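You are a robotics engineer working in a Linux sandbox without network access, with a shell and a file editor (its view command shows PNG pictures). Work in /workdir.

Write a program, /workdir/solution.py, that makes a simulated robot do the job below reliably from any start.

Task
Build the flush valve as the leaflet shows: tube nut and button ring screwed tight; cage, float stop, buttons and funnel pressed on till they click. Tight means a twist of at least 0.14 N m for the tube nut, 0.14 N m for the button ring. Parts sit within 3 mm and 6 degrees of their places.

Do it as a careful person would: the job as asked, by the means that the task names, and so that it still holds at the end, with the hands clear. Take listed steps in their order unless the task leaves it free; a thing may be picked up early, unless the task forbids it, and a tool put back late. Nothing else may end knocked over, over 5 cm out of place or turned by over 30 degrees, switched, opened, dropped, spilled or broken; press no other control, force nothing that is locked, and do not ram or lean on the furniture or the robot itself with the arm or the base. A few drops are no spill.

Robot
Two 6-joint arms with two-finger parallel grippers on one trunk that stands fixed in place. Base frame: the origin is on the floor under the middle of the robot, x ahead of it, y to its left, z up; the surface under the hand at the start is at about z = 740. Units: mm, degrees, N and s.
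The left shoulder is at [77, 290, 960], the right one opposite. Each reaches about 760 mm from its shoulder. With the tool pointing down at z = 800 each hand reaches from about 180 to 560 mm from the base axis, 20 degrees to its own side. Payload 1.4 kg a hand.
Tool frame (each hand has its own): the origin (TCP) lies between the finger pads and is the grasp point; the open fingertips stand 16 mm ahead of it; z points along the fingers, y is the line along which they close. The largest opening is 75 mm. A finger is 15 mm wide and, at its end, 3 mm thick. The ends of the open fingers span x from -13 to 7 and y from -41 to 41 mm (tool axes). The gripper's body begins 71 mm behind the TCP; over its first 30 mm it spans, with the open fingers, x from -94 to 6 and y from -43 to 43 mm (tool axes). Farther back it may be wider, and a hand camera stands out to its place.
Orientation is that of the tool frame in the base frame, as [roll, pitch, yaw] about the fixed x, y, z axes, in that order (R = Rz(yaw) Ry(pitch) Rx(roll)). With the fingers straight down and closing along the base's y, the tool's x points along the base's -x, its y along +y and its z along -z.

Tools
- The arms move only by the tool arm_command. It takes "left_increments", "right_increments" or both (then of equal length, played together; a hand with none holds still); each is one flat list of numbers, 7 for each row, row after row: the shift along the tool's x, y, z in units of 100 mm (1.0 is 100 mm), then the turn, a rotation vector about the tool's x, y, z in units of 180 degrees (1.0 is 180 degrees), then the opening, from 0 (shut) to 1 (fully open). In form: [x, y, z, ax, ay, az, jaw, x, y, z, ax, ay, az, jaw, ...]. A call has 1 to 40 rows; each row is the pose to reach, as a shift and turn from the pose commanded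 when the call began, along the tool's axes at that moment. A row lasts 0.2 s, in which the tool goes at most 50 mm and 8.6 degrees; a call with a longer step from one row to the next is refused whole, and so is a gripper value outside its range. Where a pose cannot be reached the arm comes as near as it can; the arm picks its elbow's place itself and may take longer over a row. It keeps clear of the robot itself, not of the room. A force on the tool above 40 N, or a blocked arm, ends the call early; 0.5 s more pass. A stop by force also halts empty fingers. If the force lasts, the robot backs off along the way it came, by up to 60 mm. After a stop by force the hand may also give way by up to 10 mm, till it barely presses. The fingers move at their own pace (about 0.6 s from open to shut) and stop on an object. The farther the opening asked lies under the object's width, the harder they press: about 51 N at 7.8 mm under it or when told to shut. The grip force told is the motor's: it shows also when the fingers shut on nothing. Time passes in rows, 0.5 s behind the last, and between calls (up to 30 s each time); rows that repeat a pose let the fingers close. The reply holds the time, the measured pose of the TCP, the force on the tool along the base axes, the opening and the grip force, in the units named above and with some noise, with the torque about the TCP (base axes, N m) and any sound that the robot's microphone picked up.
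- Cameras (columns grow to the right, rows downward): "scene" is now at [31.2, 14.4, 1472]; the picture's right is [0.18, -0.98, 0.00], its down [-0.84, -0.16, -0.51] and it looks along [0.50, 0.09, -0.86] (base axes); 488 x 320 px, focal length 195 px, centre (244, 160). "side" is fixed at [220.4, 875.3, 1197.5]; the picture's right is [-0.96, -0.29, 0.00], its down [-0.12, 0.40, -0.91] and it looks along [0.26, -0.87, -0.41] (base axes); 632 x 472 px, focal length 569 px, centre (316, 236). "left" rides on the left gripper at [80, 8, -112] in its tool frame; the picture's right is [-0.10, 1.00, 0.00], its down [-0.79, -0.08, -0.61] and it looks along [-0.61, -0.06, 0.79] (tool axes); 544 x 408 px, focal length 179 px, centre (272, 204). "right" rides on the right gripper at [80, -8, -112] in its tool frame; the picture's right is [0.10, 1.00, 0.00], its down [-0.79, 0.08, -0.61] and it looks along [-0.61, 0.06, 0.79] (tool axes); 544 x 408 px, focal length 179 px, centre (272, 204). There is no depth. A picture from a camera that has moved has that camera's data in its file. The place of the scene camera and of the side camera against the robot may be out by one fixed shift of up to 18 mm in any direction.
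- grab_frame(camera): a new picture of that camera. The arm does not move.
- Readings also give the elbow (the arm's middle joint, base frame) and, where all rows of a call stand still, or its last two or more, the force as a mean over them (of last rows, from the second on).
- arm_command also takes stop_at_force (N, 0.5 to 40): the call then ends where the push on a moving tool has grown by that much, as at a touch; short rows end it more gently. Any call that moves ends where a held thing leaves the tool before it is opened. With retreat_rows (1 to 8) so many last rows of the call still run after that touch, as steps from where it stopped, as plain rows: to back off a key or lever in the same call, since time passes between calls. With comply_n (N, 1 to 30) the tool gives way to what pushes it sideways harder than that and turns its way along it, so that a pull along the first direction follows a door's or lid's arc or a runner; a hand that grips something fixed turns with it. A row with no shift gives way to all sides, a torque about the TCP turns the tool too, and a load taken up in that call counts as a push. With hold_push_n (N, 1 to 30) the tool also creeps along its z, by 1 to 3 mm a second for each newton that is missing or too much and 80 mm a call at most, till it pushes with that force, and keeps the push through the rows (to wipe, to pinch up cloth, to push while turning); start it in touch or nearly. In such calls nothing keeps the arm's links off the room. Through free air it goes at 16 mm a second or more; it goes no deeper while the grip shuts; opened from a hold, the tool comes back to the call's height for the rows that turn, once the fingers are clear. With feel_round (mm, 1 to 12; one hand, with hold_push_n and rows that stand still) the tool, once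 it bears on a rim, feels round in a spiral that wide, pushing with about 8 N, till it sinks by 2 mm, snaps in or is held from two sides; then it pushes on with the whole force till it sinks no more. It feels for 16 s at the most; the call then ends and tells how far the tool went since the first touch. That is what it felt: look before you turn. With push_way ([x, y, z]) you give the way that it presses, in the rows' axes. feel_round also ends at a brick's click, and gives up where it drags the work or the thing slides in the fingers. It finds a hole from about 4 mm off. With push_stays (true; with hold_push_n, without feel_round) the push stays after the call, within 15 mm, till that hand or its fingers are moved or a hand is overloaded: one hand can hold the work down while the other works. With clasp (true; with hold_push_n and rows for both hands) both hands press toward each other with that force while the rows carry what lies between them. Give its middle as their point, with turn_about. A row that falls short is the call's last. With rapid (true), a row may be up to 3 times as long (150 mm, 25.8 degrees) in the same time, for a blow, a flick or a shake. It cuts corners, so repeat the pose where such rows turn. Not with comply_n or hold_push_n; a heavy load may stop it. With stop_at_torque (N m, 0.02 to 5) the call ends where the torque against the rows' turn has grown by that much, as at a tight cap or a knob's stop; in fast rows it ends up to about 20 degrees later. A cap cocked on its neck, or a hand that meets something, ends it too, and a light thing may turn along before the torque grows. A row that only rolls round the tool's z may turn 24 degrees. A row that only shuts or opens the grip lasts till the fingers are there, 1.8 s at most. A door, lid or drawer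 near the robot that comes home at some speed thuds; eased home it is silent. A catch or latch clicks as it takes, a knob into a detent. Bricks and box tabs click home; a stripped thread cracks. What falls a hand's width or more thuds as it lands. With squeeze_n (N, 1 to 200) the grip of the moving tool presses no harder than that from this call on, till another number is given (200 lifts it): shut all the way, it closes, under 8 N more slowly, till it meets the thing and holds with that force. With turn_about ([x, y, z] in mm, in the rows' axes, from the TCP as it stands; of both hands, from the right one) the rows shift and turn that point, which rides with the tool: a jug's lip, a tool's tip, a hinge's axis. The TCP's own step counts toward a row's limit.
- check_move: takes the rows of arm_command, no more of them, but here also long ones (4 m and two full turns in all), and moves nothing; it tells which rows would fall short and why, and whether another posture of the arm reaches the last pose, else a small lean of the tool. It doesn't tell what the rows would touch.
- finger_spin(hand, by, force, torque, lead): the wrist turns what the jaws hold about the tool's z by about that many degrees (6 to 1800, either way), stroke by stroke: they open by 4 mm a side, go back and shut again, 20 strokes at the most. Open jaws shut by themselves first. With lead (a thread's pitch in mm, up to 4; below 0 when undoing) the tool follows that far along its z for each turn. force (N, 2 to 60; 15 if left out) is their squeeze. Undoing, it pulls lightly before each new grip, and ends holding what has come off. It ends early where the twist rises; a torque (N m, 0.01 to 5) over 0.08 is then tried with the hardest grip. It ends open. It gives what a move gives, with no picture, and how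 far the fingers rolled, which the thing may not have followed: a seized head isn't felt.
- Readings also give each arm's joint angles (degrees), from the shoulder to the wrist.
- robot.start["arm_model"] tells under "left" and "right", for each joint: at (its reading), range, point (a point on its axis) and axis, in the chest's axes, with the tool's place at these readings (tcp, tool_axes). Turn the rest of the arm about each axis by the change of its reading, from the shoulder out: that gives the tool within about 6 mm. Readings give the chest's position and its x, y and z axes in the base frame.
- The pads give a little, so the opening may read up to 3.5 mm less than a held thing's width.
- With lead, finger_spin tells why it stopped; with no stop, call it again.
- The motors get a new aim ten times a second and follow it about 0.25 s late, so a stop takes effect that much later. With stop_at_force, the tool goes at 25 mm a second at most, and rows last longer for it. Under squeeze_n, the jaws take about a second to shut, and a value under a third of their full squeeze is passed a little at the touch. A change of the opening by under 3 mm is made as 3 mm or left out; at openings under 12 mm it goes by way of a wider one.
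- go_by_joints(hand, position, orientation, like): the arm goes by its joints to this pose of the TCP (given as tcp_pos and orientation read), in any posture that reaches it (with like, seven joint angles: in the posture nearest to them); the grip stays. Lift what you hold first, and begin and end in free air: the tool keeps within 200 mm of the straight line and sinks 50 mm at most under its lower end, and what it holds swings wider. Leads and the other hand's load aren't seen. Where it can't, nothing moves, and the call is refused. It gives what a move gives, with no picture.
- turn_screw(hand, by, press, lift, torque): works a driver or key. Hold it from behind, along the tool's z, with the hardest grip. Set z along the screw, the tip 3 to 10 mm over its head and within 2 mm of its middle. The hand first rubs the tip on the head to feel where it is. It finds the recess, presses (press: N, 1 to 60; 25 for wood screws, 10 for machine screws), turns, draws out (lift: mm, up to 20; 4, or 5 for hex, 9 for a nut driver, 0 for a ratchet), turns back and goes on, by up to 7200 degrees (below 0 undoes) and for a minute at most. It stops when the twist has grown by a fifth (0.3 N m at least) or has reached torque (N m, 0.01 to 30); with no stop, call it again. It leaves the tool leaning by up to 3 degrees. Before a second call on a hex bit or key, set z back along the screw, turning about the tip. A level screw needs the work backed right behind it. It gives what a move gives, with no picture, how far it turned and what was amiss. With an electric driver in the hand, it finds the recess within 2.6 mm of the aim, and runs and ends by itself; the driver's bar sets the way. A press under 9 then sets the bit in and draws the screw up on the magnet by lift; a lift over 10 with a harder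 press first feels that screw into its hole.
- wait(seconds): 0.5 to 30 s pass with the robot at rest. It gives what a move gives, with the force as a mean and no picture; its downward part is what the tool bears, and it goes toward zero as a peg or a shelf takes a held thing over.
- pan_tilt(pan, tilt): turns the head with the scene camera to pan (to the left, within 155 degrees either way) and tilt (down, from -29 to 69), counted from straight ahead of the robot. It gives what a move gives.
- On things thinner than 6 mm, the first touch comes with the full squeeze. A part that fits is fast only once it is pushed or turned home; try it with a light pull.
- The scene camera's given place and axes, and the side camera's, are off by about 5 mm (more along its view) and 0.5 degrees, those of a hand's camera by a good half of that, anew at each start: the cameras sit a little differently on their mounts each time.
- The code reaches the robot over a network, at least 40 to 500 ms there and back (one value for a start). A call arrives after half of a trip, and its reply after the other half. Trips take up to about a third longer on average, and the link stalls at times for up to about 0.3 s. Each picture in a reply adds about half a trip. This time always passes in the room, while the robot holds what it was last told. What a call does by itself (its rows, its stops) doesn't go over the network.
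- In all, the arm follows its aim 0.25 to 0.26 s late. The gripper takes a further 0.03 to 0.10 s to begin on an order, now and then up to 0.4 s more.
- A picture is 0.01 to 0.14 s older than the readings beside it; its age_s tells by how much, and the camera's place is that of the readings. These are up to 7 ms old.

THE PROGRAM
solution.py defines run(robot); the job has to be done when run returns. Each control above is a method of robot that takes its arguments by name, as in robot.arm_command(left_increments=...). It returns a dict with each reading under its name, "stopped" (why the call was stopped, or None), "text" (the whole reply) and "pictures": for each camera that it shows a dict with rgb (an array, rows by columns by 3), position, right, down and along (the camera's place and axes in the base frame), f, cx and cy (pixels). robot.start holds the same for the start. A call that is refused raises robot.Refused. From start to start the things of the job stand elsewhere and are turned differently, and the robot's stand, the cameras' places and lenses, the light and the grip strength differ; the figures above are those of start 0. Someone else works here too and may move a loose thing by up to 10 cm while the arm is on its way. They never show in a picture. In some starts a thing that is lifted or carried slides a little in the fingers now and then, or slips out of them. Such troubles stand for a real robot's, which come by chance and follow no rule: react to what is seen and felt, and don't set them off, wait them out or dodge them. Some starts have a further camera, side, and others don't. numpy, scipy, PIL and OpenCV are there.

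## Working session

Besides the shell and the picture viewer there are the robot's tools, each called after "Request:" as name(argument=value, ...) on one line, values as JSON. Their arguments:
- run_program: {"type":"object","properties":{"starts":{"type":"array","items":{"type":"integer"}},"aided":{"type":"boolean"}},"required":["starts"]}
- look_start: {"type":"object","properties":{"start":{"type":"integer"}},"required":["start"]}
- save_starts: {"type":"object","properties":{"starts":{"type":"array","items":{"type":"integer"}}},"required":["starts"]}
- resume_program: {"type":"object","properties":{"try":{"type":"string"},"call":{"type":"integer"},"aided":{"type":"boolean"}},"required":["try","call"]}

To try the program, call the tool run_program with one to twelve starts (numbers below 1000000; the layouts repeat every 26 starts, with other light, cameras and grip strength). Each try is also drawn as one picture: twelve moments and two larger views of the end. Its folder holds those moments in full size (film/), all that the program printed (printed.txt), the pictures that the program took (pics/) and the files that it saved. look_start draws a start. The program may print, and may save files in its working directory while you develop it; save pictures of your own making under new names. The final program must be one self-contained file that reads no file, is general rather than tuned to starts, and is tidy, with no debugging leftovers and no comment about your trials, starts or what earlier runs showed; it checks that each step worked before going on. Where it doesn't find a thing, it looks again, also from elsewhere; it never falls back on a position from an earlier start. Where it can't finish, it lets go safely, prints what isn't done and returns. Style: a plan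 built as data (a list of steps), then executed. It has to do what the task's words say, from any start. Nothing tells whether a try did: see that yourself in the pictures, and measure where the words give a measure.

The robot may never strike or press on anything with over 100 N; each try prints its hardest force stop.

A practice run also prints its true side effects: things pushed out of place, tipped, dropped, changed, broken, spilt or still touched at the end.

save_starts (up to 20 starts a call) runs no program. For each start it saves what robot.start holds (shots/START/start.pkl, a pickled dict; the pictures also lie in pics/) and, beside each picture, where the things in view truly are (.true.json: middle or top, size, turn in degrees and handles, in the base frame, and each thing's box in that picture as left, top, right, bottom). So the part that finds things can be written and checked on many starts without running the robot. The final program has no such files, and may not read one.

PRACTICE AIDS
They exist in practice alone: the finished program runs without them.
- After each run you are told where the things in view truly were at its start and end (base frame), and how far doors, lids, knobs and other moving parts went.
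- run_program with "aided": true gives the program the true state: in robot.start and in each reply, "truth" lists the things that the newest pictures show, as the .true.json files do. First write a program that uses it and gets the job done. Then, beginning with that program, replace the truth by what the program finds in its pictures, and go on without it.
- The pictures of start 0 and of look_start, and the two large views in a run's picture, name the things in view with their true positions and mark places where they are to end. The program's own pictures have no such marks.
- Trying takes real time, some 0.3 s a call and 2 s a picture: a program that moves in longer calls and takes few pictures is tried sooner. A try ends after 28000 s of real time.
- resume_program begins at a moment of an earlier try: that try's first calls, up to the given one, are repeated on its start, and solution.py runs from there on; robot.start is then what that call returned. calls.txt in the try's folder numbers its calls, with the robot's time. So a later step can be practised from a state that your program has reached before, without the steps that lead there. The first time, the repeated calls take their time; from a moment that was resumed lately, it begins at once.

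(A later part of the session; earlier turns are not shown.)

```bash
cd /workdir && cat src/d_picture.py src/e_belief.py
```

```text
# ---------------------------------------------------------------- pictures

HUES = {'red': (2, 12, 0.5), 'orange': (23, 11, 0.66), 'yellow': (48, 13, 0.62), 'green': (125, 40, 0.35),
        'blue': (220, 25, 0.5)}
WOOD = np.array([1.0, 0.83, 0.58])


def ramp(x, zero, one):
    return np.clip((x - zero) / (one - zero), 0, 1)


@dataclass
class Edges:
    """The visible edges of a solid: points in its own frame, pixels, outward normals and lengths in the picture."""
    points: np.ndarray
    pixels: np.ndarray
    normals: np.ndarray
    length: np.ndarray
    outline: np.ndarray
    seen: float

    @property
    def size(self):
        return np.ptp(self.pixels, axis=0).max()

    @property
    def weight(self):
        return self.length * np.where(self.outline, 1, 0.5)


class Picture:
    def __init__(self, shot):
        self.focal, self.centre = shot['f'], np.array([shot['cx'], shot['cy']]) - 0.5
        self.rgb = shot['rgb'].astype(np.float32)
        self.extent = np.array(self.rgb.shape[1::-1])
        axes = Rotation.from_matrix(np.array([shot['right'], shot['down'], shot['along']]).T)
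        self.stated = pose(axes.as_matrix(), shot['position'])
        self.tints = {}

    def project(self, X):
        return X[..., :2] / X[..., 2:].clip(1) * self.focal + self.centre

    def on_level(self, camera, pixels, z):
        """Where the rays through the pixels come down to the height z."""
        flat = (np.asarray(pixels) - self.centre) / self.focal
        ray = flat @ camera[:3, :2].T + camera[:3, 2]
        return camera[:3, 3] + ray * (z - camera[2, 3]) / ray[..., 2:].clip(None, -0.01)

    def inside(self, pixels, border=3):
        return ((pixels > border) & (pixels < self.extent - 1 - border)).all(-1)

    @staticmethod
    def sample(image, pixels, how=cv2.INTER_LINEAR):
        grid = pixels.astype(np.float32).reshape(len(pixels), -1, 2)
        values = cv2.remap(image, grid, None, how, borderMode=cv2.BORDER_REPLICATE)
        return values.reshape(pixels.shape[:-1] + image.shape[2:])

    @cached_property
    def smooth(self):
        return cv2.GaussianBlur(self.rgb, (0, 0), 0.7)

    @cached_property
    def grain(self):
        """The direction of the edge at each pixel as a doubled angle, of length 1 where the edge is clear."""
        gx, gy = (cv2.Sobel(self.smooth, -1, *order, scale=1 / 8) for order in ((1, 0), (0, 1)))
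        xx, yy, xy = (cv2.transform(a * b, np.ones((1, 3))) for a, b in ((gx, gx), (gy, gy), (gx, gy)))
        return np.dstack([xx - yy, 2 * xy]) / (xx + yy + 25)[..., None]

    @cached_property
    def hsv(self):
        """Hue, saturation and value, with the colour cast taken out by the look of the table."""
        h, s, v = cv2.split(cv2.cvtColor(self.smooth[::4, ::4] / 255, cv2.COLOR_RGB2HSV))
        wood = (h > 22) & (h < 55) & (s > 0.28) & (s < 0.6) & (v > 0.25) & (v < 0.95)
        table = np.median(self.smooth[::4, ::4][wood], axis=0) if wood.mean() > 0.04 else 170 * WOOD
        return cv2.split(cv2.cvtColor(self.smooth * np.float32(WOOD / table), cv2.COLOR_RGB2HSV))

    @cached_property
    def oddness(self):
        """How unlike the table round it each pixel is, from 0 to 1."""
        small = self.smooth[::4, ::4].astype(np.uint8)
        around = cv2.resize(cv2.medianBlur(small, 13), tuple(self.extent)).astype(np.float32)
        ratio = cv2.log((self.smooth + 10) / (around + 10))
        hue = cv2.magnitude(ratio[..., 0] - ratio[..., 1], ratio[..., 2] - ratio[..., 1])
        light = ratio[..., 1] - cv2.GaussianBlur(ratio[..., 1], (0, 0), 3)
        return np.maximum(ramp(hue, 0.05, 0.14), ramp(abs(light), 0.06, 0.2))

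    def tint(self, colour):
        """How well each pixel fits a colour, from 0 to 1."""
        if colour not in self.tints:
            h, s, v = self.hsv
            if colour in HUES:
                hue, width, vivid = HUES[colour]
                fit = ramp(abs(wrap(h - hue)), width + 3, width - 3) * ramp(s, vivid - 0.06, vivid + 0.06)
                fit *= ramp(v, 0.1, 0.2)
            elif colour == 'black':
                fit = ramp(v, 0.45, 0.25)
            elif colour == 'white':
                fit = ramp(s, 0.32, 0.2) * ramp(v, 0.45, 0.7)
            elif colour == 'grey':
                fit = np.maximum(ramp(s, 0.3, 0.18), (abs(h - 215) < 40) & (s < 0.45)) * ramp(v, 0.12, 0.22)
            elif colour == 'wood':
                fit = ramp(abs(h - 36), 18, 12) * ramp(s, 0.24, 0.34) * ramp(s, 0.68, 0.6)
            else:
                fit = self.oddness
            self.tints[colour] = fit.astype(np.float32)
        return self.tints[colour]

    def edges(self, camera, solid, T, screens=()):
        """The edges of a solid at T that neither it nor the screens, pairs of solid and pose, hide."""
        M, eye = inv(camera) @ T, carry(inv(T), camera[:3, 3])
        points, tangents, outward, length, outline = solid.edges(eye)
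        X = carry(M, points)
        pixels = self.project(X)
        lifted = points + 0.1 * outward + unit(eye - points)
        free = ~solid.hides(lifted, eye)
        keep = free & (X[:, 2] > 20) & self.inside(pixels)
        for screen, S in screens:
            if keep.any():
                keep[keep] = ~screen.hides(carry(inv(S) @ T, lifted[keep]), carry(inv(S), camera[:3, 3]))
        if keep.sum() < 10:
            return None
        X, pixels = X[keep], pixels[keep]
        along, out = (100 * (self.project(X + 0.01 * v[keep] @ M[:3, :3].T) - pixels) for v in (tangents, outward))
        normals = unit(along)[:, ::-1] * [1, -1]
        normals *= np.where((normals * out).sum(1) < 0, -1, 1)[:, None]
        return Edges(points[keep], pixels, normals, length[keep] * norm(along, axis=1), outline[keep],
                     length[keep].sum() / length[free].sum())

    def scores(self, edges, colour, reach):
        """How well the edges and the colour within them fit at each shift of up to reach pixels."""
        low, high = np.floor(edges.pixels.min(0)).astype(int) - 4, np.ceil(edges.pixels.max(0)).astype(int) + 5
        width, height = high - low
        (nx, ny), weight = edges.normals.T, edges.weight / edges.weight.sum()
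        rim = weight * edges.outline / max(weight @ edges.outline, 1e-6) * 0.6

        def splat(pixels, values):
            corner, image = np.floor(pixels).astype(int), 0
            for step in ((0, 0), (0, 1), (1, 0), (1, 1)):
                x, y = (corner + step - low).T
                image += np.bincount(y * width + x, values * (1 - abs(pixels - corner - step)).prod(1), width * height)
            return image.reshape(height, width)

        def window(image):
            return cv2.warpAffine(image, np.float32([[1, 0, reach - low[0]], [0, 1, reach - low[1]]]),
                                  (width + 2 * reach, height + 2 * reach), flags=cv2.INTER_NEAREST)

        kernel = np.dstack([splat(edges.pixels, weight * (nx * nx - ny * ny)), splat(edges.pixels, weight * 2 * nx * ny),
                            splat(edges.pixels - 1.3 * edges.normals, rim) - splat(edges.pixels + 2 * edges.normals, rim)])
        return cv2.matchTemplate(np.dstack([window(self.grain), window(self.tint(colour))]),
                                 kernel.astype(np.float32), cv2.TM_CCORR)

    def match(self, edges, spread):
        """For each edge point, how far out the likeliest step in colour lies, and how strong it is."""
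        reach = np.ceil(min(2.5 * np.max(spread), 9)) + 1
        steps = np.arange(-reach, reach + 0.1, 0.5)
        line = edges.pixels[:, None] + edges.normals[:, None] * steps[:, None]
        aside = (edges.normals[:, ::-1] * [1, -1])[:, None]
        values = sum(self.sample(self.rgb, line + k * aside, cv2.INTER_CUBIC) for k in (-0.8, 0, 0.8)) / 3
        slope, steps = norm(values[:, 2:] - values[:, :-2], axis=2), steps[2:-2]
        before, here, after = slope[:, :-2], slope[:, 1:-1], slope[:, 2:]
        merit = ((here >= before) & (here > after) & (here > 5)) * np.sqrt(here)
        merit = merit * np.exp(-0.5 * (steps / np.reshape(spread, (-1, 1))) ** 2)
        best = np.arange(len(merit)), merit.argmax(1)
        a, b, c = before[best], here[best], after[best]
        found = merit[best] > 0
        return found * (steps[best[1]] + 0.25 * (a - c) / np.minimum(a - 2 * b + c, -1e-6)), found * b

    def gain(self, M, points, normals):
        """Pixels along the normals for each small move of the solid, which stands at M before the camera."""
        X = carry(M, points)
        g = np.c_[normals, -(normals * X[:, :2]).sum(1) / X[:, 2]] * self.focal / X[:, 2:] @ M[:3, :3]
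        return np.c_[g, np.cross(points, g)]

    def agreement(self, edges, colour):
        """The share of the edges that the picture bears out, and the share of the inside that has the colour."""
        offset, strength = self.match(edges, 1.0)
        (nx, ny), grain = edges.normals.T, self.sample(self.grain, edges.pixels)
        aligned = grain[:, 0] * (nx * nx - ny * ny) + grain[:, 1] * 2 * nx * ny > 0.5 * norm(grain, axis=1)
        hit = (strength > 0) * aligned * ramp(abs(offset), 1.3, 0.5)
        inside = self.sample(self.tint(colour), edges.pixels - 1.3 * edges.normals)
        return (np.average(hit, weights=edges.weight),
                np.average(inside, weights=edges.length * (edges.outline + 1e-3)))


# ---------------------------------------------------------------- what is known, and how surely

def spread(mm, degrees):
    return np.r_[np.broadcast_to(mm, 3), rad(np.broadcast_to(degrees, 3))]


# An arm's errors: joint offsets, their drift with posture, the joints' give under the hand's weight, the shoulder's pose.
OFFSET, DRIFT, GIVE, BASE = (slice(6 * k, 6 * k + 6) for k in range(4))
ARM_SPREAD = np.r_[1.2, 1.2, 1.2, 4, 4, 4, 0.15, 0.2, 0.2, 0.3, 0.3, 0.3, 0, 0.3, 0.3, 0.6, 0.6, 0.6, spread(10, 0.6)]
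ARM_USUAL = np.r_[np.zeros(12), 0, 0.05, 0.05, 0.4, 0.5, 0, spread(0, [0, -0.7, 0])]
HAND_MASS_CENTRE = np.array([-44, 0, -110.0])


def weight_levers(points, axes, tool):
    return np.cross(axes, carry(tool, HAND_MASS_CENTRE)[..., None, :] - points)[..., 2] / -100


class Belief:
    """An iterated Kalman filter over both arms' errors and a tree of poses: cameras, parts and their parents."""

    def __init__(self, names):
        self.slot, size = {}, 0
        for name in (*SIDE, *names):
            width = len(ARM_SPREAD) if name in SIDE else 6
            self.slot[name], size = slice(size, size + width), size + width
        self.cov = np.zeros((size, size))
        self.errors, self.joints, self.local, self.parent = {}, {}, {}, {}
        for hand in SIDE:
            self.errors[hand] = ARM_USUAL
            self.cov[self.slot[hand], self.slot[hand]] = np.diag(ARM_SPREAD ** 2)

    def __contains__(self, name):
        return name in self.local

    def read(self, hand, q):
        """Takes new joint readings; the drift fades and is renewed as the joints move."""
        moved = abs(q - self.joints.get(hand, q))
        self.joints[hand] = q
        keep = np.exp(-(moved.sum() / 300 + 0.15 * np.tanh(moved.max() / 2) ** 2))
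        rows = np.arange(len(self.cov))[self.slot[hand]][DRIFT]
        self.errors[hand] = np.array(self.errors[hand])
        self.errors[hand][DRIFT] *= keep
        self.cov[rows] *= keep
        self.cov[:, rows] *= keep
        self.cov[rows, rows] += (1 - keep ** 2) * ARM_SPREAD[DRIFT] ** 2

    def base(self, hand):
        return shift(*shoulder(hand)) @ exp(self.errors[hand][BASE]) @ shift(*-shoulder(hand))

    def bend(self, hand, q):
        e = self.errors[hand]
        return e[OFFSET] + e[DRIFT] + e[GIVE] * weight_levers(*joint_screws(hand, q))

    def tool(self, hand, q):
        """Where the tool truly is at these readings."""
        return self.base(hand) @ links(hand, q + self.bend(hand, q))[-1]

    def reach(self, hand, T):
        """The readings at which the tool truly is at T."""
        q = joints_for(hand, inv(self.base(hand)) @ T)
        return q - self.bend(hand, q - self.errors[hand][OFFSET])

    def frame(self, name):
        """A pose in the base frame, and how its small moves in its own axes hang on the state."""
        if name in SIDE:
            q = self.joints[name]
            points, axes, T = joint_screws(name, q + self.bend(name, q))
            turns = adjoint(inv(T)) @ rad(np.c_[np.cross(points, axes), axes].T)
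            J = np.zeros((6, len(self.cov)))
            J[:, self.slot[name]] = np.c_[turns, turns, turns * weight_levers(points, axes, T),
                                          adjoint(inv(T) @ shift(*shoulder(name)))]
            return self.base(name) @ T, J
        if name is None:
            return np.eye(4), np.zeros((6, len(self.cov)))
        T, J = self.frame(self.parent[name])
        J = adjoint(inv(self.local[name])) @ J
        J[:, self.slot[name]] += np.eye(6)
        return T @ self.local[name], J

    def __getitem__(self, name):
        if name in SIDE:
            return self.tool(name, self.joints[name])
        return np.eye(4) if name is None else self[self.parent[name]] @ self.local[name]

    def relative(self, seen_from, name):
        """The pose of name in the frame of an earlier frame() result, with its Jacobian."""
        (C, JC), (T, J) = seen_from, self.frame(name)
        return inv(C) @ T, J - adjoint(inv(T) @ C) @ JC

    def put(self, name, parent, local, sigma, axes=None):
        """Starts afresh with a pose in the parent's frame."""
        self.parent[name], self.local[name] = parent, local
        self.cov[self.slot[name]] = self.cov[:, self.slot[name]] = 0
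        self.loosen(name, sigma, axes)

    def loosen(self, name, sigma, axes=None):
        """Allows for an unseen move, given along the axes of a frame that is told in the parent's (default: these)."""
        local = self.local[name]
        A = adjoint(inv(local) @ (shift(*local[:3, 3]) if axes is None else axes))
        self.cov[self.slot[name], self.slot[name]] += A * sigma ** 2 @ A.T

    def attach(self, name, parent):
        """Hangs a pose on another parent without changing what is known."""
        local, J = self.relative(self.frame(parent), name)
        self.cov[self.slot[name]] = J @ self.cov
        self.cov[:, self.slot[name]] = self.cov @ J.T
        self.parent[name], self.local[name] = parent, local

    def pin(self, name, misfit, sigma):
        """Takes in that misfit(pose in the parent's frame) is zero within sigma."""
        local, sigma = self.local[name], np.asarray(sigma, float)
        H = np.zeros((len(sigma), len(self.cov)))
        H[:, self.slot[name]] = np.transpose([misfit(local @ exp(1e-4 * e)) - misfit(local) for e in np.eye(6)]) / 1e-4
        self.become(self.updated(H / sigma[:, None], -misfit(local) / sigma)[0])

    def become(self, other):
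        vars(self).update(vars(other))

    def forget(self, name):
        del self.local[name], self.parent[name]
        self.cov[self.slot[name]] = self.cov[:, self.slot[name]] = 0

    def copy(self):
        twin = copy(self)
        for key in ('cov', 'errors', 'joints', 'local', 'parent'):
            setattr(twin, key, getattr(self, key).copy())
        return twin

    def updated(self, H, z):
        """The belief after measurements z = H dx + unit noise, and the step dx to it."""
        PH = self.cov @ H.T
        K = np.linalg.solve(H @ PH + np.eye(len(z)), PH.T).T
        dx, new = K @ z, self.copy()
        new.cov = self.cov - K @ PH.T
        new.cov = (new.cov + new.cov.T) / 2
        new.errors = {hand: e + dx[self.slot[hand]] for hand, e in self.errors.items()}
        new.local = {name: T @ exp(dx[self.slot[name]]) for name, T in self.local.items()}
        return new, dx


def edge_evidence(picture, M, edges, targets, weight, scale):
    """Boils the matched edges of one solid down to six rows of unit noise; edges may all seem a little out or aside."""
    miss = ((targets - picture.project(carry(M, edges.points))) * edges.normals).sum(1)
    J = np.c_[picture.gain(M, edges.points, edges.normals), 0.25 * edges.outline, 0.12 * edges.normals]
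    weight = weight / (1 + (miss / scale) ** 2)
    weight = weight / (1 + weight.sum() / 80) / 0.35 ** 2
    A, b = J.T * weight @ J, J.T * weight @ miss
    nuisance = A[:6, 6:] @ np.linalg.inv(A[6:, 6:] + np.eye(3))
    power, axes = np.linalg.eigh(A[:6, :6] - nuisance @ A[6:, :6])
    root = np.sqrt(power.clip(1e-6))
    return root[:, None] * axes.T, axes.T @ (b[:6] - nuisance @ b[6:]) / root


def peaks(scores, count):
    """The highest local maxima of a map of shifts, as pairs of score and shift."""
    y, x = np.nonzero(scores >= cv2.dilate(scores, np.ones((5, 5), np.uint8)))
    return [(scores[y[k], x[k]], np.array([x[k], y[k]]) - len(scores) // 2) for k in np.argsort(-scores[y, x])[:count]]


def consistent_shifts(candidates, cov):
    """The likeliest choice among candidates (index, gain, shift), given the joint covariance of all shifts."""
    best, best_total = {}, 0
    for seed in sorted(candidates, key=lambda c: -c[1])[:6]:
        mean, C, chosen, total, left = np.zeros(len(cov)), cov, {}, 0, [seed]
        while left:
            rated = []
            for k, gain, offset in left:
                at = slice(2 * k, 2 * k + 2)
                miss = offset - mean[at]
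                surprise = miss @ np.linalg.solve(C[at, at], miss)
                rated.append((gain - surprise / 2 if surprise < 20 else -1, k, at, miss, offset))
            gain, k, at, miss, offset = max(rated, key=lambda r: r[0])
            if gain <= 0:
                break
            K = C[:, at] @ np.linalg.inv(C[at, at])
            mean, C, chosen[k], total = mean + K @ miss, C - K @ C[at], offset, total + gain
            left = [c for c in candidates if c[0] not in chosen]
        if total > best_total:
            best, best_total = chosen, total
    return best


def align(prior, picture, camera, solids, screens):
    """Fits the belief to the edges of the solids (name: solid and colour); screens(belief, name) may hide them.

    Returns the new belief and, for each solid in view, its edges and how well the picture bears them out.
    """
    def edges_of(belief, names):
        C = belief[camera]
        found = {name: picture.edges(C, solids[name][0], belief[name], screens(belief, name)) for name in names}
        return {name: edges for name, edges in found.items() if edges and edges.size > 5}

    in_view, eye = edges_of(prior, solids), prior.frame(camera)
    names, rows, slack, candidates = list(in_view), [], [], []
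    for k, (name, edges) in enumerate(in_view.items()):
        M, J = prior.relative(eye, name)
        rows.append(picture.gain(M, np.tile(edges.points.mean(0), (2, 1)), np.eye(2)) @ J)
        slack += [1.2 + 0.015 * edges.size] * 2
        reach = int(min(3.5 * np.sqrt(np.diag(rows[k] @ prior.cov @ rows[k].T).max()) + 4, 60))
        candidates += [(k, 25 * (score - 0.2), offset)
                       for score, offset in peaks(picture.scores(edges, solids[name][1], reach), 4) if score > 0.2]
    chosen = {}
    if candidates:
        H, slack = np.vstack(rows), np.array(slack)
        chosen = consistent_shifts(candidates, H @ prior.cov @ H.T + np.diag(slack ** 2))
    rating = {name: (edges, 0.0) for name, edges in in_view.items()}
    while chosen:
        pick = np.ravel([(2 * k, 2 * k + 1) for k in chosen])
        belief, dx = prior.updated(H[pick] / slack[pick, None], np.ravel(list(chosen.values())) / slack[pick])
        doubt = belief.cov
        for shrink in (1.0, 0.5, 0.0):
            matched, eye = {}, belief.frame(camera)
            for name, edges in edges_of(belief, [names[k] for k in chosen]).items():
                M, J = belief.relative(eye, name)
                G = picture.gain(M, edges.points, edges.normals)
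                sigma = np.hypot(0.8, shrink * np.sqrt((G @ (J @ doubt @ J.T) * G).sum(1)))
                offset, strength = picture.match(edges, sigma)
                weight = edges.weight / edges.length.clip(2) * strength / (strength + 15)
                weight *= 0.4 if solids[name][1] == 'chrome' else 1
                matched[name] = edges, edges.pixels + offset[:, None] * edges.normals, weight, 0.6 * sigma
            for _ in range(2 * bool(matched)):
                eye, blocks = belief.frame(camera), []
                for name, evidence in matched.items():
                    M, J = belief.relative(eye, name)
                    A, z = edge_evidence(picture, M, *evidence)
                    blocks.append(np.c_[A @ J, z + A @ J @ dx])
                blocks = np.vstack(blocks)
                belief, dx = prior.updated(blocks[:, :-1], blocks[:, -1])
        for name, edges in edges_of(belief, matched).items():
            shape, colour = picture.agreement(edges, solids[name][1])
            rating[name] = edges, shape * min(1, 0.4 + 1.2 * colour)
        good = {k: offset for k, offset in chosen.items() if rating[names[k]][1] > FAIR}
        if len(good) == len(chosen):
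            return belief, rating
        chosen = good
    return prior, rating


FAIR = 0.35
```

```bash
cd /workdir && cat src/f_arms.py src/g_scene.py
```

```text
# ---------------------------------------------------------------- moving the arms

COMPLIANCE = np.array([0.8, 0.82, 0.82, 2.9, 6.3, 6.3])      # degrees per N m
FULL_OPENING = 75.0


class Trouble(Exception):
    """A step went wrong in a way that another attempt may mend."""


def ease(path, mm, degrees):
    """Where along a dense list of poses the rows fall (as fractional indices), starting and ending at half pace."""
    step = inv(path[:-1]) @ path[1:]
    angle = deg(np.arccos(((np.trace(step, axis1=1, axis2=2) - 2) / 2).clip(-1, 1)))
    length = np.r_[0, np.maximum(norm(step[:, :3, 3], axis=1) / mm, angle / degrees).cumsum()]
    pace = np.r_[0.5, np.ones(max(int(np.ceil(length[-1] - 1)), 0)), 0.5] if length[-1] > 0.5 else np.ones(1)
    return np.interp(pace.cumsum() / pace.sum() * length[-1], length, np.arange(len(path)))


class Arms:
    """Sends rows, keeps track of the commanded poses and hands the readings to the belief."""

    def __init__(self, robot, belief):
        self.robot, self.belief, self.reply = robot, belief, robot.start
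        self.aim = {hand: self.read_pose(hand) for hand in SIDE}
        self.jaw = {hand: min(self.opening(hand), FULL_OPENING) for hand in SIDE}
        self.lag = {hand: np.outer([-1, 1], [0.08, 0.25, 0.1, 0.2, 0.15, 0.12]) for hand in SIDE}
        self.heard = ''
        self.take(robot.start)

    def read_pose(self, hand):
        R = Rotation.from_euler('xyz', self.reply[hand + '_orientation'], degrees=True)
        return pose(R.as_matrix(), self.reply[hand + '_tcp_pos'])

    def joints(self, hand):
        return self.belief.joints[hand]

    def opening(self, hand):
        return self.reply[hand + '_opening']

    def load(self, hand):
        """Force and torque on the tool."""
        force = self.reply.get(hand + '_mean force') or self.reply[hand + '_contact_force']
        return np.r_[force, self.reply[hand + '_ft_torque']]

    def take(self, reply):
        self.reply = reply
        self.heard += reply['text']
        for hand in SIDE:
            self.belief.read(hand, joints_for(hand, self.read_pose(hand)))

    def send(self, hand, joints, hold=1, **options):
        """Commands a list of joint angles, row by row; tells whether the arm was let run to the end."""
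        poses = [self.aim[hand]]
        for T in links(hand, np.clip(joints, JOINT_MIN - 3, JOINT_MAX + 0.5))[-1]:
            x = log(inv(poses[-1]) @ T)
            count = int(max(norm(x[:3]) / 48, deg(norm(x[3:])) / 8.3)) + 1
            poses += list(between(poses[-1], T, np.arange(1, count + 1) / count))
        return self.play(hand, poses[1:] + poses[-1:] * hold, **options)

    def play(self, hand, poses, **options):
        for first in range(0, len(poses), 40):
            rows = [np.r_[log(inv(self.aim[hand]) @ T) / np.repeat([100, np.pi], 3), self.jaw[hand] / FULL_OPENING]
                    for T in poses[first:first + 40]]
            self.take(self.robot.arm_command(**{hand + '_increments': np.ravel(rows).tolist()}, **options))
            self.aim[hand] = poses[first + len(rows) - 1]
            if self.reply['stopped'] or 'as far as the arm can' in self.reply['text']:
                self.aim[hand] = self.read_pose(hand)
                return False
        return True

    def commanded(self, hand):
        return joints_for(hand, self.aim[hand])

    def trail(self, hand):
        return self.commanded(hand) - self.joints(hand)

    def sweep(self, hand, stations, mm):
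        """Moves by the joints through free air, and notes how far each trails its command one way or the other."""
        off = log(inv(self.aim[hand]) @ self.read_pose(hand))
        if norm(off[:3]) > 12 or deg(norm(off[3:])) > 3:
            self.aim[hand] = self.read_pose(hand)
        last = stations[-1] - ([self.joints(hand)] + stations)[-2]
        stations = [self.commanded(hand), *stations[:-1], stations[-1] + np.where(last < 0, *self.lag[hand])]
        rows = [a + (b - a) * at / 40 for a, b in zip(stations, stations[1:])
                for at in ease(links(hand, np.linspace(a, b, 41))[-1], mm, 7.5)]
        if not self.send(hand, rows):
            return False
        for row, sign in zip(self.lag[hand], (-1, 1)):
            row += (sign * last > 1) * 0.25 * (self.trail(hand) - row).clip(-1, 1)
        return True

    def yielding(self, hand, q, point, force):
        """How far the joints give when the hand exerts a force at a point of the tool."""
        points, axes, T = joint_screws(hand, q)
        return COMPLIANCE * (np.cross(axes, carry(T, point)[..., None, :] - points) @ force) / 1000

    def follow(self, hand, path, mm=12.0, degrees=7.0, hold=1, push=None, **options):
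        """Takes the true tool along a dense list of poses, leading the joints by their friction.

        push is a point of the tool and a force that the hand is to exert there all along.
        """
        at, q = ease(path, mm, degrees), self.belief.reach(hand, path)
        q = np.stack([np.interp(at, np.arange(len(path)), column) for column in q.T], 1)
        lag, now, rows = self.lag[hand], self.joints(hand), []
        trail = self.trail(hand)
        trail = np.where(abs(trail - lag.mean(0)) < 1.0, trail, lag.mean(0))
        for goal in q:
            step = goal - now
            extra = (np.where(step < 0, *lag) - trail) * (1 - np.exp(-abs(step) / 0.2))
            trail, now = trail + np.where((abs(step) > 1) | (extra * step > 0), extra, 0), goal
            rows.append(goal + trail)
        return self.send(hand, rows + (self.yielding(hand, q, *push) if push else 0 * q), hold, **options)

    def line(self, hand, T, **options):
        """Takes the true tool straight to T."""
        return self.follow(hand, between(self.belief[hand], T, np.linspace(0, 1, 9)), **options)

    def grip(self, hand, opening, squeeze=200):
        self.jaw[hand] = float(np.clip(opening, 0, FULL_OPENING))
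        self.play(hand, [self.aim[hand]], squeeze_n=squeeze)


# ---------------------------------------------------------------- the scene

def best_first(merit):
    order = np.argsort(-merit, axis=None)
    return order[np.isfinite(merit.flat[order])]


class Scene:
    """What stands where, and the moves and views that this leaves free."""

    def __init__(self, robot):
        self.robot = robot
        self.belief = Belief([*SHAPES, 'left camera', 'right camera', 'head'])
        self.arms = Arms(robot, self.belief)
        self.fixtures, self.table, self.site = [], None, None
        self.random = np.random.default_rng(0)
        for hand in SIDE:
            mount = inv(self.arms.read_pose(hand)) @ Picture(robot.start['pictures'][hand]).stated
            self.belief.put(hand + ' camera', hand, mount, spread([2, 2, 5], 0.3), mount)

    def parts(self):
        return [name for name in SHAPES if name in self.belief]

    def root(self, name):
        """The hand that carries a part, or None."""
        while name not in (None, *SIDE):
            name = self.belief.parent[name]
        return name

    def arm_solids(self, hand, q, opening=None):
        """The solids of an arm and their poses at the readings q; with an opening given, of the empty hand."""
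        belief = self.belief
        frames = [belief.base(hand) @ T for T in links(hand, q + belief.bend(hand, q))]
        held = [(SHAPES[name], frames[-1] @ inv(belief[hand]) @ belief[name])
                for name in self.parts() if self.root(name) == hand and opening is None]
        solids = gripper(hand, opening or round(self.arms.opening(hand)))
        return [(solid, frames[-1]) for solid in solids] + held + [(solid, frames[k]) for k, solid in ARM_LINKS]

    def other_arm(self, hand):
        return self.arm_solids(OTHER[hand], self.arms.joints(OTHER[hand]))

    def standing(self, but=()):
        return self.fixtures + [(SHAPES[name], self.belief[name]) for name in self.parts()
                                if name not in but and not self.root(name)]

    def room(self, hand, q, obstacles, opening=None, arm=None):
        """The gap that the arm keeps at each of the readings q; arm is the other arm's solids.

        With an opening given the hand is at work, and its fingertips may come closer than the rest.
        """
        solids, least = self.arm_solids(hand, q, opening), np.full(len(q), FAR)
        for k, (solid, poses) in enumerate(solids):
            near = obstacles + [(TRUNK, np.eye(4))] * (k < len(solids) - len(ARM_LINKS))
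            gaps = np.minimum(clearance(solid, poses, near), headroom(solid, poses))
            least = np.minimum(least, 3 * gaps + 1.5 if opening and k == 0 else gaps)
            if arm:
                least = np.minimum(least, (clearance(solid, poses, arm) - 8) * FAR / (FAR - 8))
        return least

    def ease_of(self, hand, poses, obstacles, opening, rise, arm=None):
        """How comfortably the hand works at each pose and up to rise mm above it; -inf where it can't."""
        merit, flat = np.full(poses.shape[:-2], -np.inf), poses.reshape(-1, 4, 4)
        k = np.flatnonzero(flat[:, 2, 2] < 0.1)
        q, raised = self.belief.reach(hand, flat[k]), self.belief.reach(hand, shift(z=rise) @ flat[k])
        margin = np.minimum(joint_margin(q), joint_margin(raised))
        margin[abs(q - raised).max(1) > 60] = 0
        keep = (margin > 5) & np.all([headroom(solid, flat[k]) > 0.5 for solid in gripper(hand, opening)], axis=0)
        k, margin = k[keep], margin[keep]
        gap = self.room(hand, q[keep], obstacles, opening, arm)
        slant = 180 - tilt(flat[k])
        merit.flat[k] = np.where(gap > 3, -12 / gap.clip(3, 15) - 10 / margin.clip(5, 30) - (slant / 40) ** 2, -np.inf)
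        return merit

    def grasp_merits(self, hand, name, T, spare, rise, obstacles):
        """Rates every grasp and heading for the part at T."""
        every, clear = grasps(name)
        merit = np.full(clear.shape, -np.inf)
        for width in {g.width for g in every}:
            rows = [k for k, g in enumerate(every) if g.width == width and clear[k].any()]
            poses = T @ np.array([every[k].tool(HEADINGS) for k in rows])
            usable = clear[rows] & (abs(poses[..., 2, 1]) < 0.2)
            rated = np.full(usable.shape, -np.inf)
            rated[usable] = self.ease_of(hand, poses[usable], obstacles, every[rows[0]].opening(spare), rise)
            merit[rows] = rated
        return merit

    def route(self, hand, goal, tries=60):
        """Joint stations that lead to the goal in free air, or None."""
        start, obstacles, arm = self.arms.joints(hand), self.standing(), self.other_arm(hand)
        ends = self.room(hand, np.array([start, goal]), obstacles, arm=arm)
        if ends[1] < 0:
            return None
        places, known = self.belief.tool(hand, np.array([start, goal])), {}

        def free(a, b):
            key = a.tobytes() + b.tobytes()
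            if key not in known:
                q = np.linspace(a, b, int(abs(b - a).max() / 2.5) + 3)
                away = norm(self.belief.tool(hand, q)[:, None, :3, 3] - places[:, :3, 3], axis=2)
                wanted = np.minimum(18, (ends - 1.5 + 0.12 * away).min(1))
                known[key] = (self.room(hand, q, obstacles, arm=arm) >= wanted).all()
            return known[key]

        def raised(k, height, jitter=0.0):
            q = self.belief.reach(hand, shift(z=max(height - places[k, 2, 3], 25)) @ places[k])
            return (q + jitter * self.random.normal(size=6)).clip(JOINT_MIN + 4, JOINT_MAX - 4)

        ups = [[[]] + [[raised(k, z)] for z in (0, 880, 940, 1000, 1070)] for k in (0, 1)]
        ways = [a + b for a in ups[0] for b in ups[1]]
        ways += [ups[0][self.random.integers(6)] + [raised(k % 2, 1020, 22.0)] + ups[1][self.random.integers(6)]
                 for k in range(tries)]
        ways = [[start, *way, goal] for way in ways]
        for way in sorted(ways, key=lambda w: norm(np.diff(w, axis=0), axis=1).sum() + 12 * len(w)):
            if all(free(a, b) for a, b in zip(way, way[1:])):
                return way[1:]
        return None

    def travel(self, hand, T, mm=42.0):
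        """Takes the hand to T through free air, and the other hand out of its way if need be."""
        arms, goal = self.arms, self.belief.reach(hand, T)
        way = self.route(hand, goal)
        if way is None and not self.parked(OTHER[hand]) and T is not PARK[hand]:
            self.park(OTHER[hand])
            way = self.route(hand, goal)
        if way is None:
            raise Trouble('no free way for the %s hand' % hand)
        if not arms.sweep(hand, way, mm):
            raise Trouble('the %s hand was stopped on its way' % hand)

    def parked(self, hand):
        return norm((self.belief[hand] - PARK[hand])[:3, 3]) < 50

    def park(self, hand):
        if not self.parked(hand):
            self.travel(hand, PARK[hand])

    def view(self, hand, point, merit, distances=(130, 170, 220), but=(), arm=None):
        """The pose from which the hand's camera sees the point best; merit rates the directions to the camera."""
        mount = self.belief.local[hand + ' camera']
        rays = np.array([(turn('y', -a) @ turn('x', b))[:3, 2] for a, b in ((14, -28), (14, 28), (33, -38), (33, 38), (0, -40), (0, 40))])
        spots = mount[:3, 3] + np.multiply.outer(distances, rays).reshape(-1, 3)
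        heading, lean = np.mgrid[-180:180:15, -25:81:13].reshape(2, -1)
        poses = (shift(*point) @ down(heading, lean)[:, None] @ shift(*-spots.T)).reshape(-1, 4, 4)
        poses = np.r_[poses, [self.belief[hand]]]
        q = self.belief.reach(hand, poses)
        eyes, seen = carry(poses, mount[:3, 3]), carry(inv(poses @ mount), point)
        score = merit(unit(eyes - point)) - np.log(seen[:, 2].clip(1)) - norm(q - self.arms.joints(hand), axis=1) / 400
        score[-1] += 0.3 if (abs(seen[-1, :2]) < seen[-1, 2] * [1.1, 0.8]).all() else -np.inf
        keep = (joint_margin(q) > 4) & np.isfinite(score)
        arm = self.other_arm(hand) if arm is None else arm
        for solid, T in self.standing(but) + arm[1:2]:
            keep[keep] = ~solid.hides(carry(inv(T), eyes[keep]), carry(inv(T), point))
        keep[-1] &= not any(solid.hides(mount[None, :3, 3], carry(inv(poses[-1]), point))[0]
                            for solid, _ in self.arm_solids(hand, q[-1])[:2])
        order = best_first(np.where(keep, score, -np.inf))
        for first in range(0, len(order), 60):
            batch = order[first:first + 60]
            batch = batch[self.room(hand, q[batch], self.standing(), arm=arm) > 15]
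            if len(batch):
                return poses[batch[0]]
        return None

    def shoot(self, hand):
        return Picture(self.robot.grab_frame(camera=hand)['pictures'][hand])

    def look(self, hand, doubt=None):
        """Takes a picture and fits the belief to it; returns how well it bears out each part in view."""
        return self.study(self.shoot(hand), hand, doubt)

    def study(self, picture, hand, doubt=None):
        """With doubt, a part and a spread, it also tries whether that part has moved by so much."""
        solids = {name: (SHAPES[name], COLOUR[name]) for name in self.parts()}
        own, other = gripper(hand, round(self.arms.opening(hand)))[:2], self.other_arm(hand)
        other = other[:3] + other[-len(ARM_LINKS):]

        @lru_cache(maxsize=1)
        def placed(belief):
            return {name: (SHAPES[name], belief[name]) for name in solids}, [(solid, belief[hand]) for solid in own]

        def screens(belief, name):
            parts, fingers = placed(belief)
            return [v for n, v in parts.items() if n != name] + fingers + other

        belief, rating = align(self.belief, picture, hand + ' camera', solids, screens)
        if doubt and doubt[0] in rating and rating[doubt[0]][1] < 0.8:
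            loose = self.belief.copy()
            loose.loosen(*doubt)
            loose, second = align(loose, picture, hand + ' camera', solids, screens)
            if second[doubt[0]][1] > max(rating[doubt[0]][1] + 0.12, FAIR):
                belief, rating = loose, second
        self.belief.become(belief)
        return rating

    def calibrate(self, hand, picture):
        """Fits the camera's place on the hand to the outline of the empty fingers."""
        fingers = {hand: (Fingers(self.arms.opening(hand)), 'black')}
        belief, rating = align(self.belief, picture, hand + ' camera', fingers, lambda *_: [])
        if rating[hand][1] > 0.7:
            self.belief.become(belief)
        return rating[hand][1] > 0.7


PARK = {hand: shift(200, 480 * side, 1000) @ down(30 * side, 0) for hand, side in SIDE.items()}
```

```bash
cd /workdir && cat src/i_skills.py; cat solution.py; cat fake.py tab.py v1.py
```

```text
# ---------------------------------------------------------------- handling parts

@lru_cache(maxsize=None)
def rests(name):
    """The poses in which a part can rest on the table with its middle over the origin; upright comes first."""
    solid, found = SHAPES[name], [np.eye(4)]
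    if name not in KEYED:
        r, z = np.vstack([piece.profile for piece in solid.pieces]).T
        hull = ConvexHull(np.c_[np.r_[r, -r], np.r_[z, z]])
        for (a, b), (nr, nz, _) in zip(hull.points[hull.simplices], hull.equations):
            if nr > -0.01 and nz > -0.99 and norm(b - a) > 12:
                found.append(turn('y', 180 - deg(np.arctan2(nr, nz))))
    middle = [0, 0, solid.middle[2]]
    return [shift(*-carry(R, middle)[:2], TABLE - carry(R, solid.extremes)[:, 2].min()) @ R for R in found]


def pairing(name, pick, place):
    """The best grasp for both ends of a move: its merit, its index and the index of its heading at the pick."""
    total = pick + (place if name in KEYED else place.max(1, keepdims=True))
    return total.max(), *np.unravel_index(total.argmax(), total.shape)


class Handler(Scene):
    """Picks parts up and puts them down."""

    def settle(self, name):
        """Takes in that a part rests on the table."""
        belief = self.belief
        belief.attach(name, None)
        rest = min(rests(name), key=lambda R: abs(tilt(R) - tilt(belief[name])))
        if 1 < tilt(rest) < 179:
            belief.pin(name, lambda T: T[2, 2:] - rest[2, 2:], [0.002, 0.1])
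        else:
            belief.pin(name, lambda T: T[2, [0, 1, 3]] - rest[2, [0, 1, 3]], [0.001, 0.001, 0.1])

    def level(self, name):
        """A part's pose; that of a round part that lies is rolled so that its y is level."""
        T = self.belief[name]
        return T @ turn('z', 180 + bearing(T[2, :2])) if name not in KEYED and 20 < tilt(T) < 160 else T

    def merits(self, name, T, spare=6, rise=40):
        obstacles = self.standing([name])
        return {hand: self.grasp_merits(hand, name, T, spare, rise, obstacles) for hand in SIDE}

    def stages(self, name):
        """Free poses on the table from which a part could be taken anew, likeliest first."""
        spots = self.free_spots(name)
        upright, *others = rests(name)
        turned = [upright] if name in KEYED else [R for R in others if 45 < tilt(R) < 135]
        yield [shift(x, y) @ upright for x, y in spots]
        yield [shift(x, y) @ turn('z', yaw) @ R for x, y in spots[:2] for R in turned for yaw in range(0, 360, 45)]

    def next_move(self, name, goal):
        """The first move on the best way to a goal that is given by its merits, by way of the table if need be.

        Returns the hand, the grasp, its heading, and the pose on the table (None if the goal is within one move).
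        """
        start = self.merits(name, self.level(name))
        nodes, batches = [(None, goal, 0.0)], self.stages(name)
        for batch in (None, *batches):
            if batch:
                fresh = [(T, self.merits(name, T)) for T in batch]
                known = fresh + [node[:2] for node in nodes[1:]]
                for _ in range(2):
                    nodes = nodes[:1] + [(T, m, max(worth + pairing(name, m[h], n[h])[0] - 3
                                                    for _, n, worth in nodes for h in SIDE)) for T, m in known]
            options = [(worth + pairing(name, start[h], m[h])[0], h, T, m) for T, m, worth in nodes for h in SIDE]
            total, hand, T, merits = max(options, key=lambda option: option[0])
            if total > (-14 if batch else -8):
                break
        if not np.isfinite(total):
            raise Trouble('no grasp brings the %s nearer to its place' % name)
        _, k, heading = pairing(name, start[hand], merits[hand])
        return hand, grasps(name)[0][k], HEADINGS[heading], T

    def miss(self, hand, T):
        return (self.belief[hand] - T)[:3, 3]

    def close_on(self, hand, name, grasp, target, squeeze):
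        """Brings the open hand down round a part and shuts it; target() is the tool's pose as now believed."""
        arms = self.arms
        for attempt in range(3):
            arms.line(hand, target(), mm=16)
            self.look(hand, (name, spread([3, 3, 0.2], 0.2)))
            if (abs(self.miss(hand, target())) < [1.3, 1.3, 1.5]).all():
                break
        if norm(self.miss(hand, target())) > 4:
            raise Trouble('the %s hand does not get round the %s' % (hand, name))
        arms.grip(hand, 0, squeeze)
        if not -6 < arms.opening(hand) - grasp.width < 2:
            raise Trouble('the fingers missed the %s' % name)

    def take(self, hand, name, grasp):
        """Takes in that the fingers have centred the part and now carry it."""
        belief = self.belief
        belief.attach(name, hand)
        belief.loosen(name, spread([0.4, 2, 0.3], [2, 0.6, 0.6 if name in KEYED else 2]), shift(PAD_X, 0, grasp.depth))
        belief.pin(name, lambda T: np.r_[carry(T, [0, 0, grasp.height])[1], T[1, 2]], [0.2, 0.01])

    def pick(self, hand, name, grasp, heading):
        arms, belief = self.arms, self.belief
        before = self.level(name) @ grasp.tool(heading)

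        def target():
            if name in KEYED or 20 < tilt(belief[name]) < 160:
                return self.level(name) @ grasp.tool(heading)
            return pose(before[:3, :3], carry(belief[name], [0, 0, grasp.height]) - before[:3, :3] @ [PAD_X, 0, grasp.depth])

        above = carry(belief[name], SHAPES[name].extremes)[:, 2].max() - before[2, 3] + 16
        arms.jaw[hand] = grasp.opening(6)
        self.travel(hand, shift(z=min(above + 14, 60)) @ before)
        rating = self.look(hand, (name, spread([5, 5, 0.1], [0.1, 0.1, 5])))
        if name not in rating or rating[name][1] < FAIR:
            raise Trouble('the %s is not where it was' % name)
        if norm(self.miss(hand, target())[:2]) > 2.5:
            arms.line(hand, shift(z=above + 4) @ target())
        self.close_on(hand, name, grasp, target, SQUEEZE.get(name, 35))
        self.take(hand, name, grasp)
        arms.line(hand, shift(z=30) @ belief[hand], mm=20)
        self.check_held(hand, name, grasp)

    def check_held(self, hand, name, grasp, viewer=None):
        """Looks at the part in the fingers, allowing for its having slid."""
        if self.arms.opening(hand) < grasp.width - 7:
            raise Trouble('the %s has slipped out of the fingers' % name)
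        return self.look(viewer or hand, (name, spread([4, 0.2, 4], [0.5, 6, 1]), shift(PAD_X, 0, grasp.depth)))

    def tool_for(self, hand, name, T):
        """The tool's pose that puts the held part at T."""
        return T @ inv(self.belief.local[name])

    def best_turn(self, hand, name, grasp, T, rise):
        """The turn of the held part about its axis at T that suits the arm best."""
        turns = np.zeros(1) if name in KEYED else np.arange(0, 360, 5.0)
        poses = self.tool_for(hand, name, T @ turn('z', turns))
        merit = self.ease_of(hand, poses, self.standing(), grasp.opening(4), rise)
        merit[abs(poses[:, 2, 1]) > 0.2] = -np.inf
        merit -= 5 * abs(poses[:, 2, 1])
        if not np.isfinite(merit.max()):
            raise Trouble('the %s cannot be put there as it is held' % name)
        return turns[merit.argmax()]

    def let_go(self, hand, grasp, rise=35):
        self.arms.line(hand, self.belief[hand], hold=0)
        self.arms.grip(hand, grasp.opening(4))
        self.arms.line(hand, shift(z=rise) @ self.belief[hand], mm=20)

    def put_down(self, hand, name, grasp, T):
        arms, belief = self.arms, self.belief
        T = T @ turn('z', self.best_turn(hand, name, grasp, T, 40))
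        self.travel(hand, self.tool_for(hand, name, shift(z=25) @ T))
        belief.loosen(name, spread([0.5, 0.1, 0.5], [0.1, 1, 0.1]), shift(PAD_X, 0, grasp.depth))
        self.check_held(hand, name, grasp)
        arms.line(hand, self.tool_for(hand, name, shift(z=6) @ T), mm=16)
        arms.line(hand, self.tool_for(hand, name, shift(z=-2.5) @ T), mm=4)
        belief.attach(name, None)
        belief.loosen(name, spread([1, 1, 2], 2))
        self.settle(name)
        self.let_go(hand, grasp)
        self.look(hand, (name, spread([5, 5, 0.1], [0.1, 0.1, 8])))

    def fetch(self, name, goal):
        """Leaves the part in a hand that can take it to the goal; returns that hand and its grasp."""
        for _ in range(4):
            hand, grasp, heading, stage = self.next_move(name, goal())
            self.pick(hand, name, grasp, heading)
            if stage is None:
                return hand, grasp
            self.put_down(hand, name, grasp, stage)
        raise Trouble('the %s does not get into a good grasp' % name)

    def move(self, name, T):
        hand, grasp = self.fetch(name, lambda: self.merits(name, T))
        self.put_down(hand, name, grasp, T)

    # ------------------------------------------------------------ room on the table

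    def gaps(self, points, but=()):
        """How far each point (x, y) is from the parts and the leaflet, more so from tall ones."""
        P = np.c_[points, np.full(len(points), TABLE + 8)]
        gaps = [solid.distance(carry(inv(T), P)) - 30 * (carry(T, solid.extremes)[:, 2].max() > TABLE + 40)
                for solid, T in self.standing(but)]
        return np.min(gaps, axis=0)

    def free_spots(self, name, count=3):
        """Spots on the table with room round them, as near as may be to where both hands work well."""
        spots = np.mgrid[200:620:20, -440:441:20].reshape(2, -1).T.astype(float)
        radius = SHAPES[name].radius
        gap = np.minimum(self.gaps(spots, [name]), self.inside_table(spots) + 15) - radius
        if self.site is not None and name != 'foot':
            gap = np.minimum(gap, WORK_ROOM.distance(carry(inv(self.site), np.c_[spots, spots[:, 0] * 0 + TABLE])) - radius)
        reach = np.array([norm(spots - shoulder(hand)[:2], axis=1) for hand in SIDE])
        merit = np.minimum(gap, 55) - 0.4 * (reach.max(0) - 430).clip(0) - (280 - reach.min(0)).clip(0)
        merit[gap < 25] = -np.inf
        chosen = []
        for k in best_first(merit):
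            if len(chosen) < count and all(norm(spots[k] - spot) > 70 for spot in chosen):
                chosen.append(spots[k])
        return chosen

    def inside_table(self, points):
        """How far inside the table's edges each point (x, y) is."""
        return (TABLE_HALF - abs((points - self.table[:2, 3]) @ self.table[:2, :2])).min(-1)

    def crowding(self, site):
        """The parts that lie where the valve would stand at that site."""
        return [name for name in self.parts() if name != 'foot' and not self.belief.parent[name]
                and WORK_ROOM.distance(carry(inv(site) @ self.belief[name], SHAPES[name].extremes)).min() < 0]

    def choose_site(self):
        """Where the foot shall stand: across the robot, with the socket well within reach of one hand."""
        options = []
        for hand, side in SIDE.items():
            for x, y in np.mgrid[280:501:15, 30:241:15].reshape(2, -1).T:
                site = shift(x, y * side, TABLE) @ turn('z', 90 * side)
                near = norm(carry(site, [SOCKET_X, 0, 0])[:2] - shoulder(hand)[:2])
                far = norm(site[:2, 3] - shoulder(OTHER[hand])[:2])
                if 290 < near < 385 and self.inside_table(carry(site, SHAPES['foot'].corners)[:, :2]).min() > 25:
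                    cost = abs(near - 330) / 25 + max(far - 450, 0) / 50 + len(self.crowding(site))
                    options.append((cost, hand, site))
        if not options:
            raise Trouble('there is no room on the table')
        return min(options, key=lambda option: option[0])[1:]


SQUEEZE = {'seal': 7}
TABLE_HALF = np.array([360, 700.0])
WORK_ROOM = Solid(box((-100, 135), (-70, 70), (-10, 300)), box((-120, 180), (-115, 115), (33, 300)))
import sys; sys.path.insert(0,'/workdir')
from dv import *
def run(robot):
    S=Scene(robot); B=S.belief; A=S.arms; f=open('log.txt','w'); shots=[]
    def P(*a): print(*a,file=f,flush=True)
    import tab,os
    for n,t in tab.truth(int(os.getcwd().split('start')[-1])).items():
        if n in NAME: B.put(NAME[n],None,truepose(t),spread([.4,.4,.1],[.1,.1,.5]) if t['tilt']<45 else spread([1,1,.5],[2,2,2]))
    P(S.parts())
    S.fixtures.append((Solid(box((700 if '22' in os.getcwd()[-2:] else 765,1000),(-260,300),(740,1010))),np.eye(4)))
    def look(h,tag):
        pic,R=S.look(h); P(tag,' '.join('%s%s:%d'%(n[:2],n[-2:],100*q) for n,(e,q) in R.items()))
        shots.append(dict(tag=tag,hand=h,shot=dict(f=pic.focal,cx=pic.centre[0]+.5,cy=pic.centre[1]+.5,rgb=pic.rgb.astype(np.uint8),right=pic.stated[:3,0],down=pic.stated[:3,1],along=pic.stated[:3,2],position=pic.stated[:3,3]),belief=B.copy(),opening=A.opening(h)))
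    park={h:shift(200,480*SIDE[h],1000)@down(30*SIDE[h],0) for h in SIDE}
    for h in SIDE: S.travel(h,park[h])
    for h in SIDE:
        s=SIDE[h]
        for x,y,z,hd,ln in [(300,280,940,-10,0),(470,250,940,-25,25),(440,60,940,-10,25),(300,60,940,-30,0)]:
            S.travel(h,shift(x,y*s,z)@down(hd*s,ln)); look(h,'survey')
        if h=='right':
            T0=shift(340,-50,930)@down(10,-10); S.travel(h,T0); rng=np.random.default_rng(0)
            for k in range(14):
                T=shift(*rng.normal(size=2)*[.7,1.5,3][k%3],-4*(k%2)-k*.3)@T0; e=[]
                for i in range(3):
                    A.line(h,T); A.learn_lag(h); e.append((B[h]-T)[:3,3].round(1))
                P('fine',*e)
            P(A.lag)
        A.grip(h,30)
        for n in S.parts():
            p=carry(B[n],SHAPES[n].middle)
            if n in('ring float','side float','float stop','large button') or (n!='foot' and p[1]*s<0): continue
            for k in range(4 if n in('foot','cover') else 2):
                az=k*90+45*(h=='left') if n in('foot','cover') else k*120; el=[8,35,15,55][k]
                want=(turn('z',az)@turn('y',-el))[:3,0]
                t=time.time(); T=S.view(h,p,lambda d:1.0*(d[:,:2]@want[:2])-2*abs(d[:,2]-want[2]),distances=(75,100,130,170) if n not in('foot','tube','cage') else (110,130,160),but=[n])
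                if T is None: P('no view',n); continue
                try: t1=time.time(); S.travel(h,T)
                except Trouble as e: P(n,e); continue
                P('  ',round(t1-t,2),(B[h]-T)[:3,3].round(1)); look(h,n)
        S.travel(h,park[h])
    pickle.dump(shots,open('close.pkl','wb'))
"""kinematic stand-in for the robot, to catch exceptions before a run"""
from dv import *
class Fake:
    class Refused(Exception): pass
    def __init__(s,start):
        s.start=pickle.load(open(f'/workdir/shots/{start}/start.pkl','rb')); s.r=dict(s.start); s.T={h:readpose(s.r,h) for h in SIDE}; s.t=0
    def arm_command(s,**k):
        for h in SIDE:
            if h+'_increments' in k:
                R=np.reshape(k[h+'_increments'],(-1,7)); assert len(R)<=40; Ts=[np.eye(4)]+[exp(r[:6]*np.repeat([100,np.pi],3)) for r in R]
                for a,b in zip(Ts,Ts[1:]): x=log(inv(a)@b); assert norm(x[:3])<=50 and deg(norm(x[3:]))<=8.6,x
                s.T[h]=s.T[h]@Ts[-1]; s.t+=.2*len(R)+.6
                s.r={**s.r,h+'_tcp_pos':list(s.T[h][:3,3]),h+'_orientation':list(Rotation.from_matrix(s.T[h][:3,:3]).as_euler('xyz',degrees=True)),h+'_opening':R[-1,6]*75,'stopped':None,'time_s':s.t}
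        return s.r
    def grab_frame(s,camera):
        p=dict(s.start['pictures'][camera]); p['rgb']=p['rgb']*0+128; return {'pictures':{camera:p}}
import json,glob,pickle,sys
def truth(s):
    T={}
    for f in glob.glob(f'/workdir/shots/{s}/pics/*.true.json'):
        for t in json.load(open(f))['things']:
            T[t['name']]=t
    return T
if __name__=='__main__':
    names=set()
    for s in range(28):
        T=truth(s); names|=set(T)
    for n in sorted(names):
        print(n)
        for s in range(28):
            T=truth(s)
            t=T.get(n)
            print('  ',s,None if not t else (t['centre'],t['size'],t['yaw'],t['tilt']), end=';' if s%3!=2 else '\n')
        print()
from dv import *
def crops(run,names,k=None,dots=False,size=440):
    sh=pickle.load(open(run+'/close.pkl','rb')); out=[]
    for s in sh:
        if s['tag'] in names:
            n=s['tag']; B=s['belief']; pic=Picture(s['shot']); C=B[s['hand']+' camera']
            e=pic.edges(C,SHAPES[n],B[n])
            if e is None: continue
            lo,hi=e.pixels.min(0),e.pixels.max(0); c=(lo+hi)/2; r=(hi-lo).max()/2+10
            x0,y0=max(0,int(c[0]-r)),max(0,int(c[1]-r))
            im=overlay(pic,C,[(SHAPES[n],B[n])],k=size/(2*r),box=(x0,y0,x0+2*r,y0+2*r),dots=dots,gamma=.8)
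            pad=np.zeros((size,size,3),np.uint8); im=im[:size,:size]; pad[:im.shape[0],:im.shape[1]]=im; out.append(pad)
    return out
def grid(ims,cols,path):
    while len(ims)%cols: ims=ims+[ims[0]*0]
    cv2.imwrite(path,np.vstack([np.hstack(ims[i:i+cols]) for i in range(0,len(ims),cols)]))
if __name__=='__main__':
    names=sys.argv[2].split(','); ims=[]
    for r in ('runs/011_start5','runs/011_start22'): ims+=crops(r,names,dots=int(sys.argv[3]),size=int(sys.argv[4]))
    grid(ims,int(sys.argv[5]),sys.argv[1])
```

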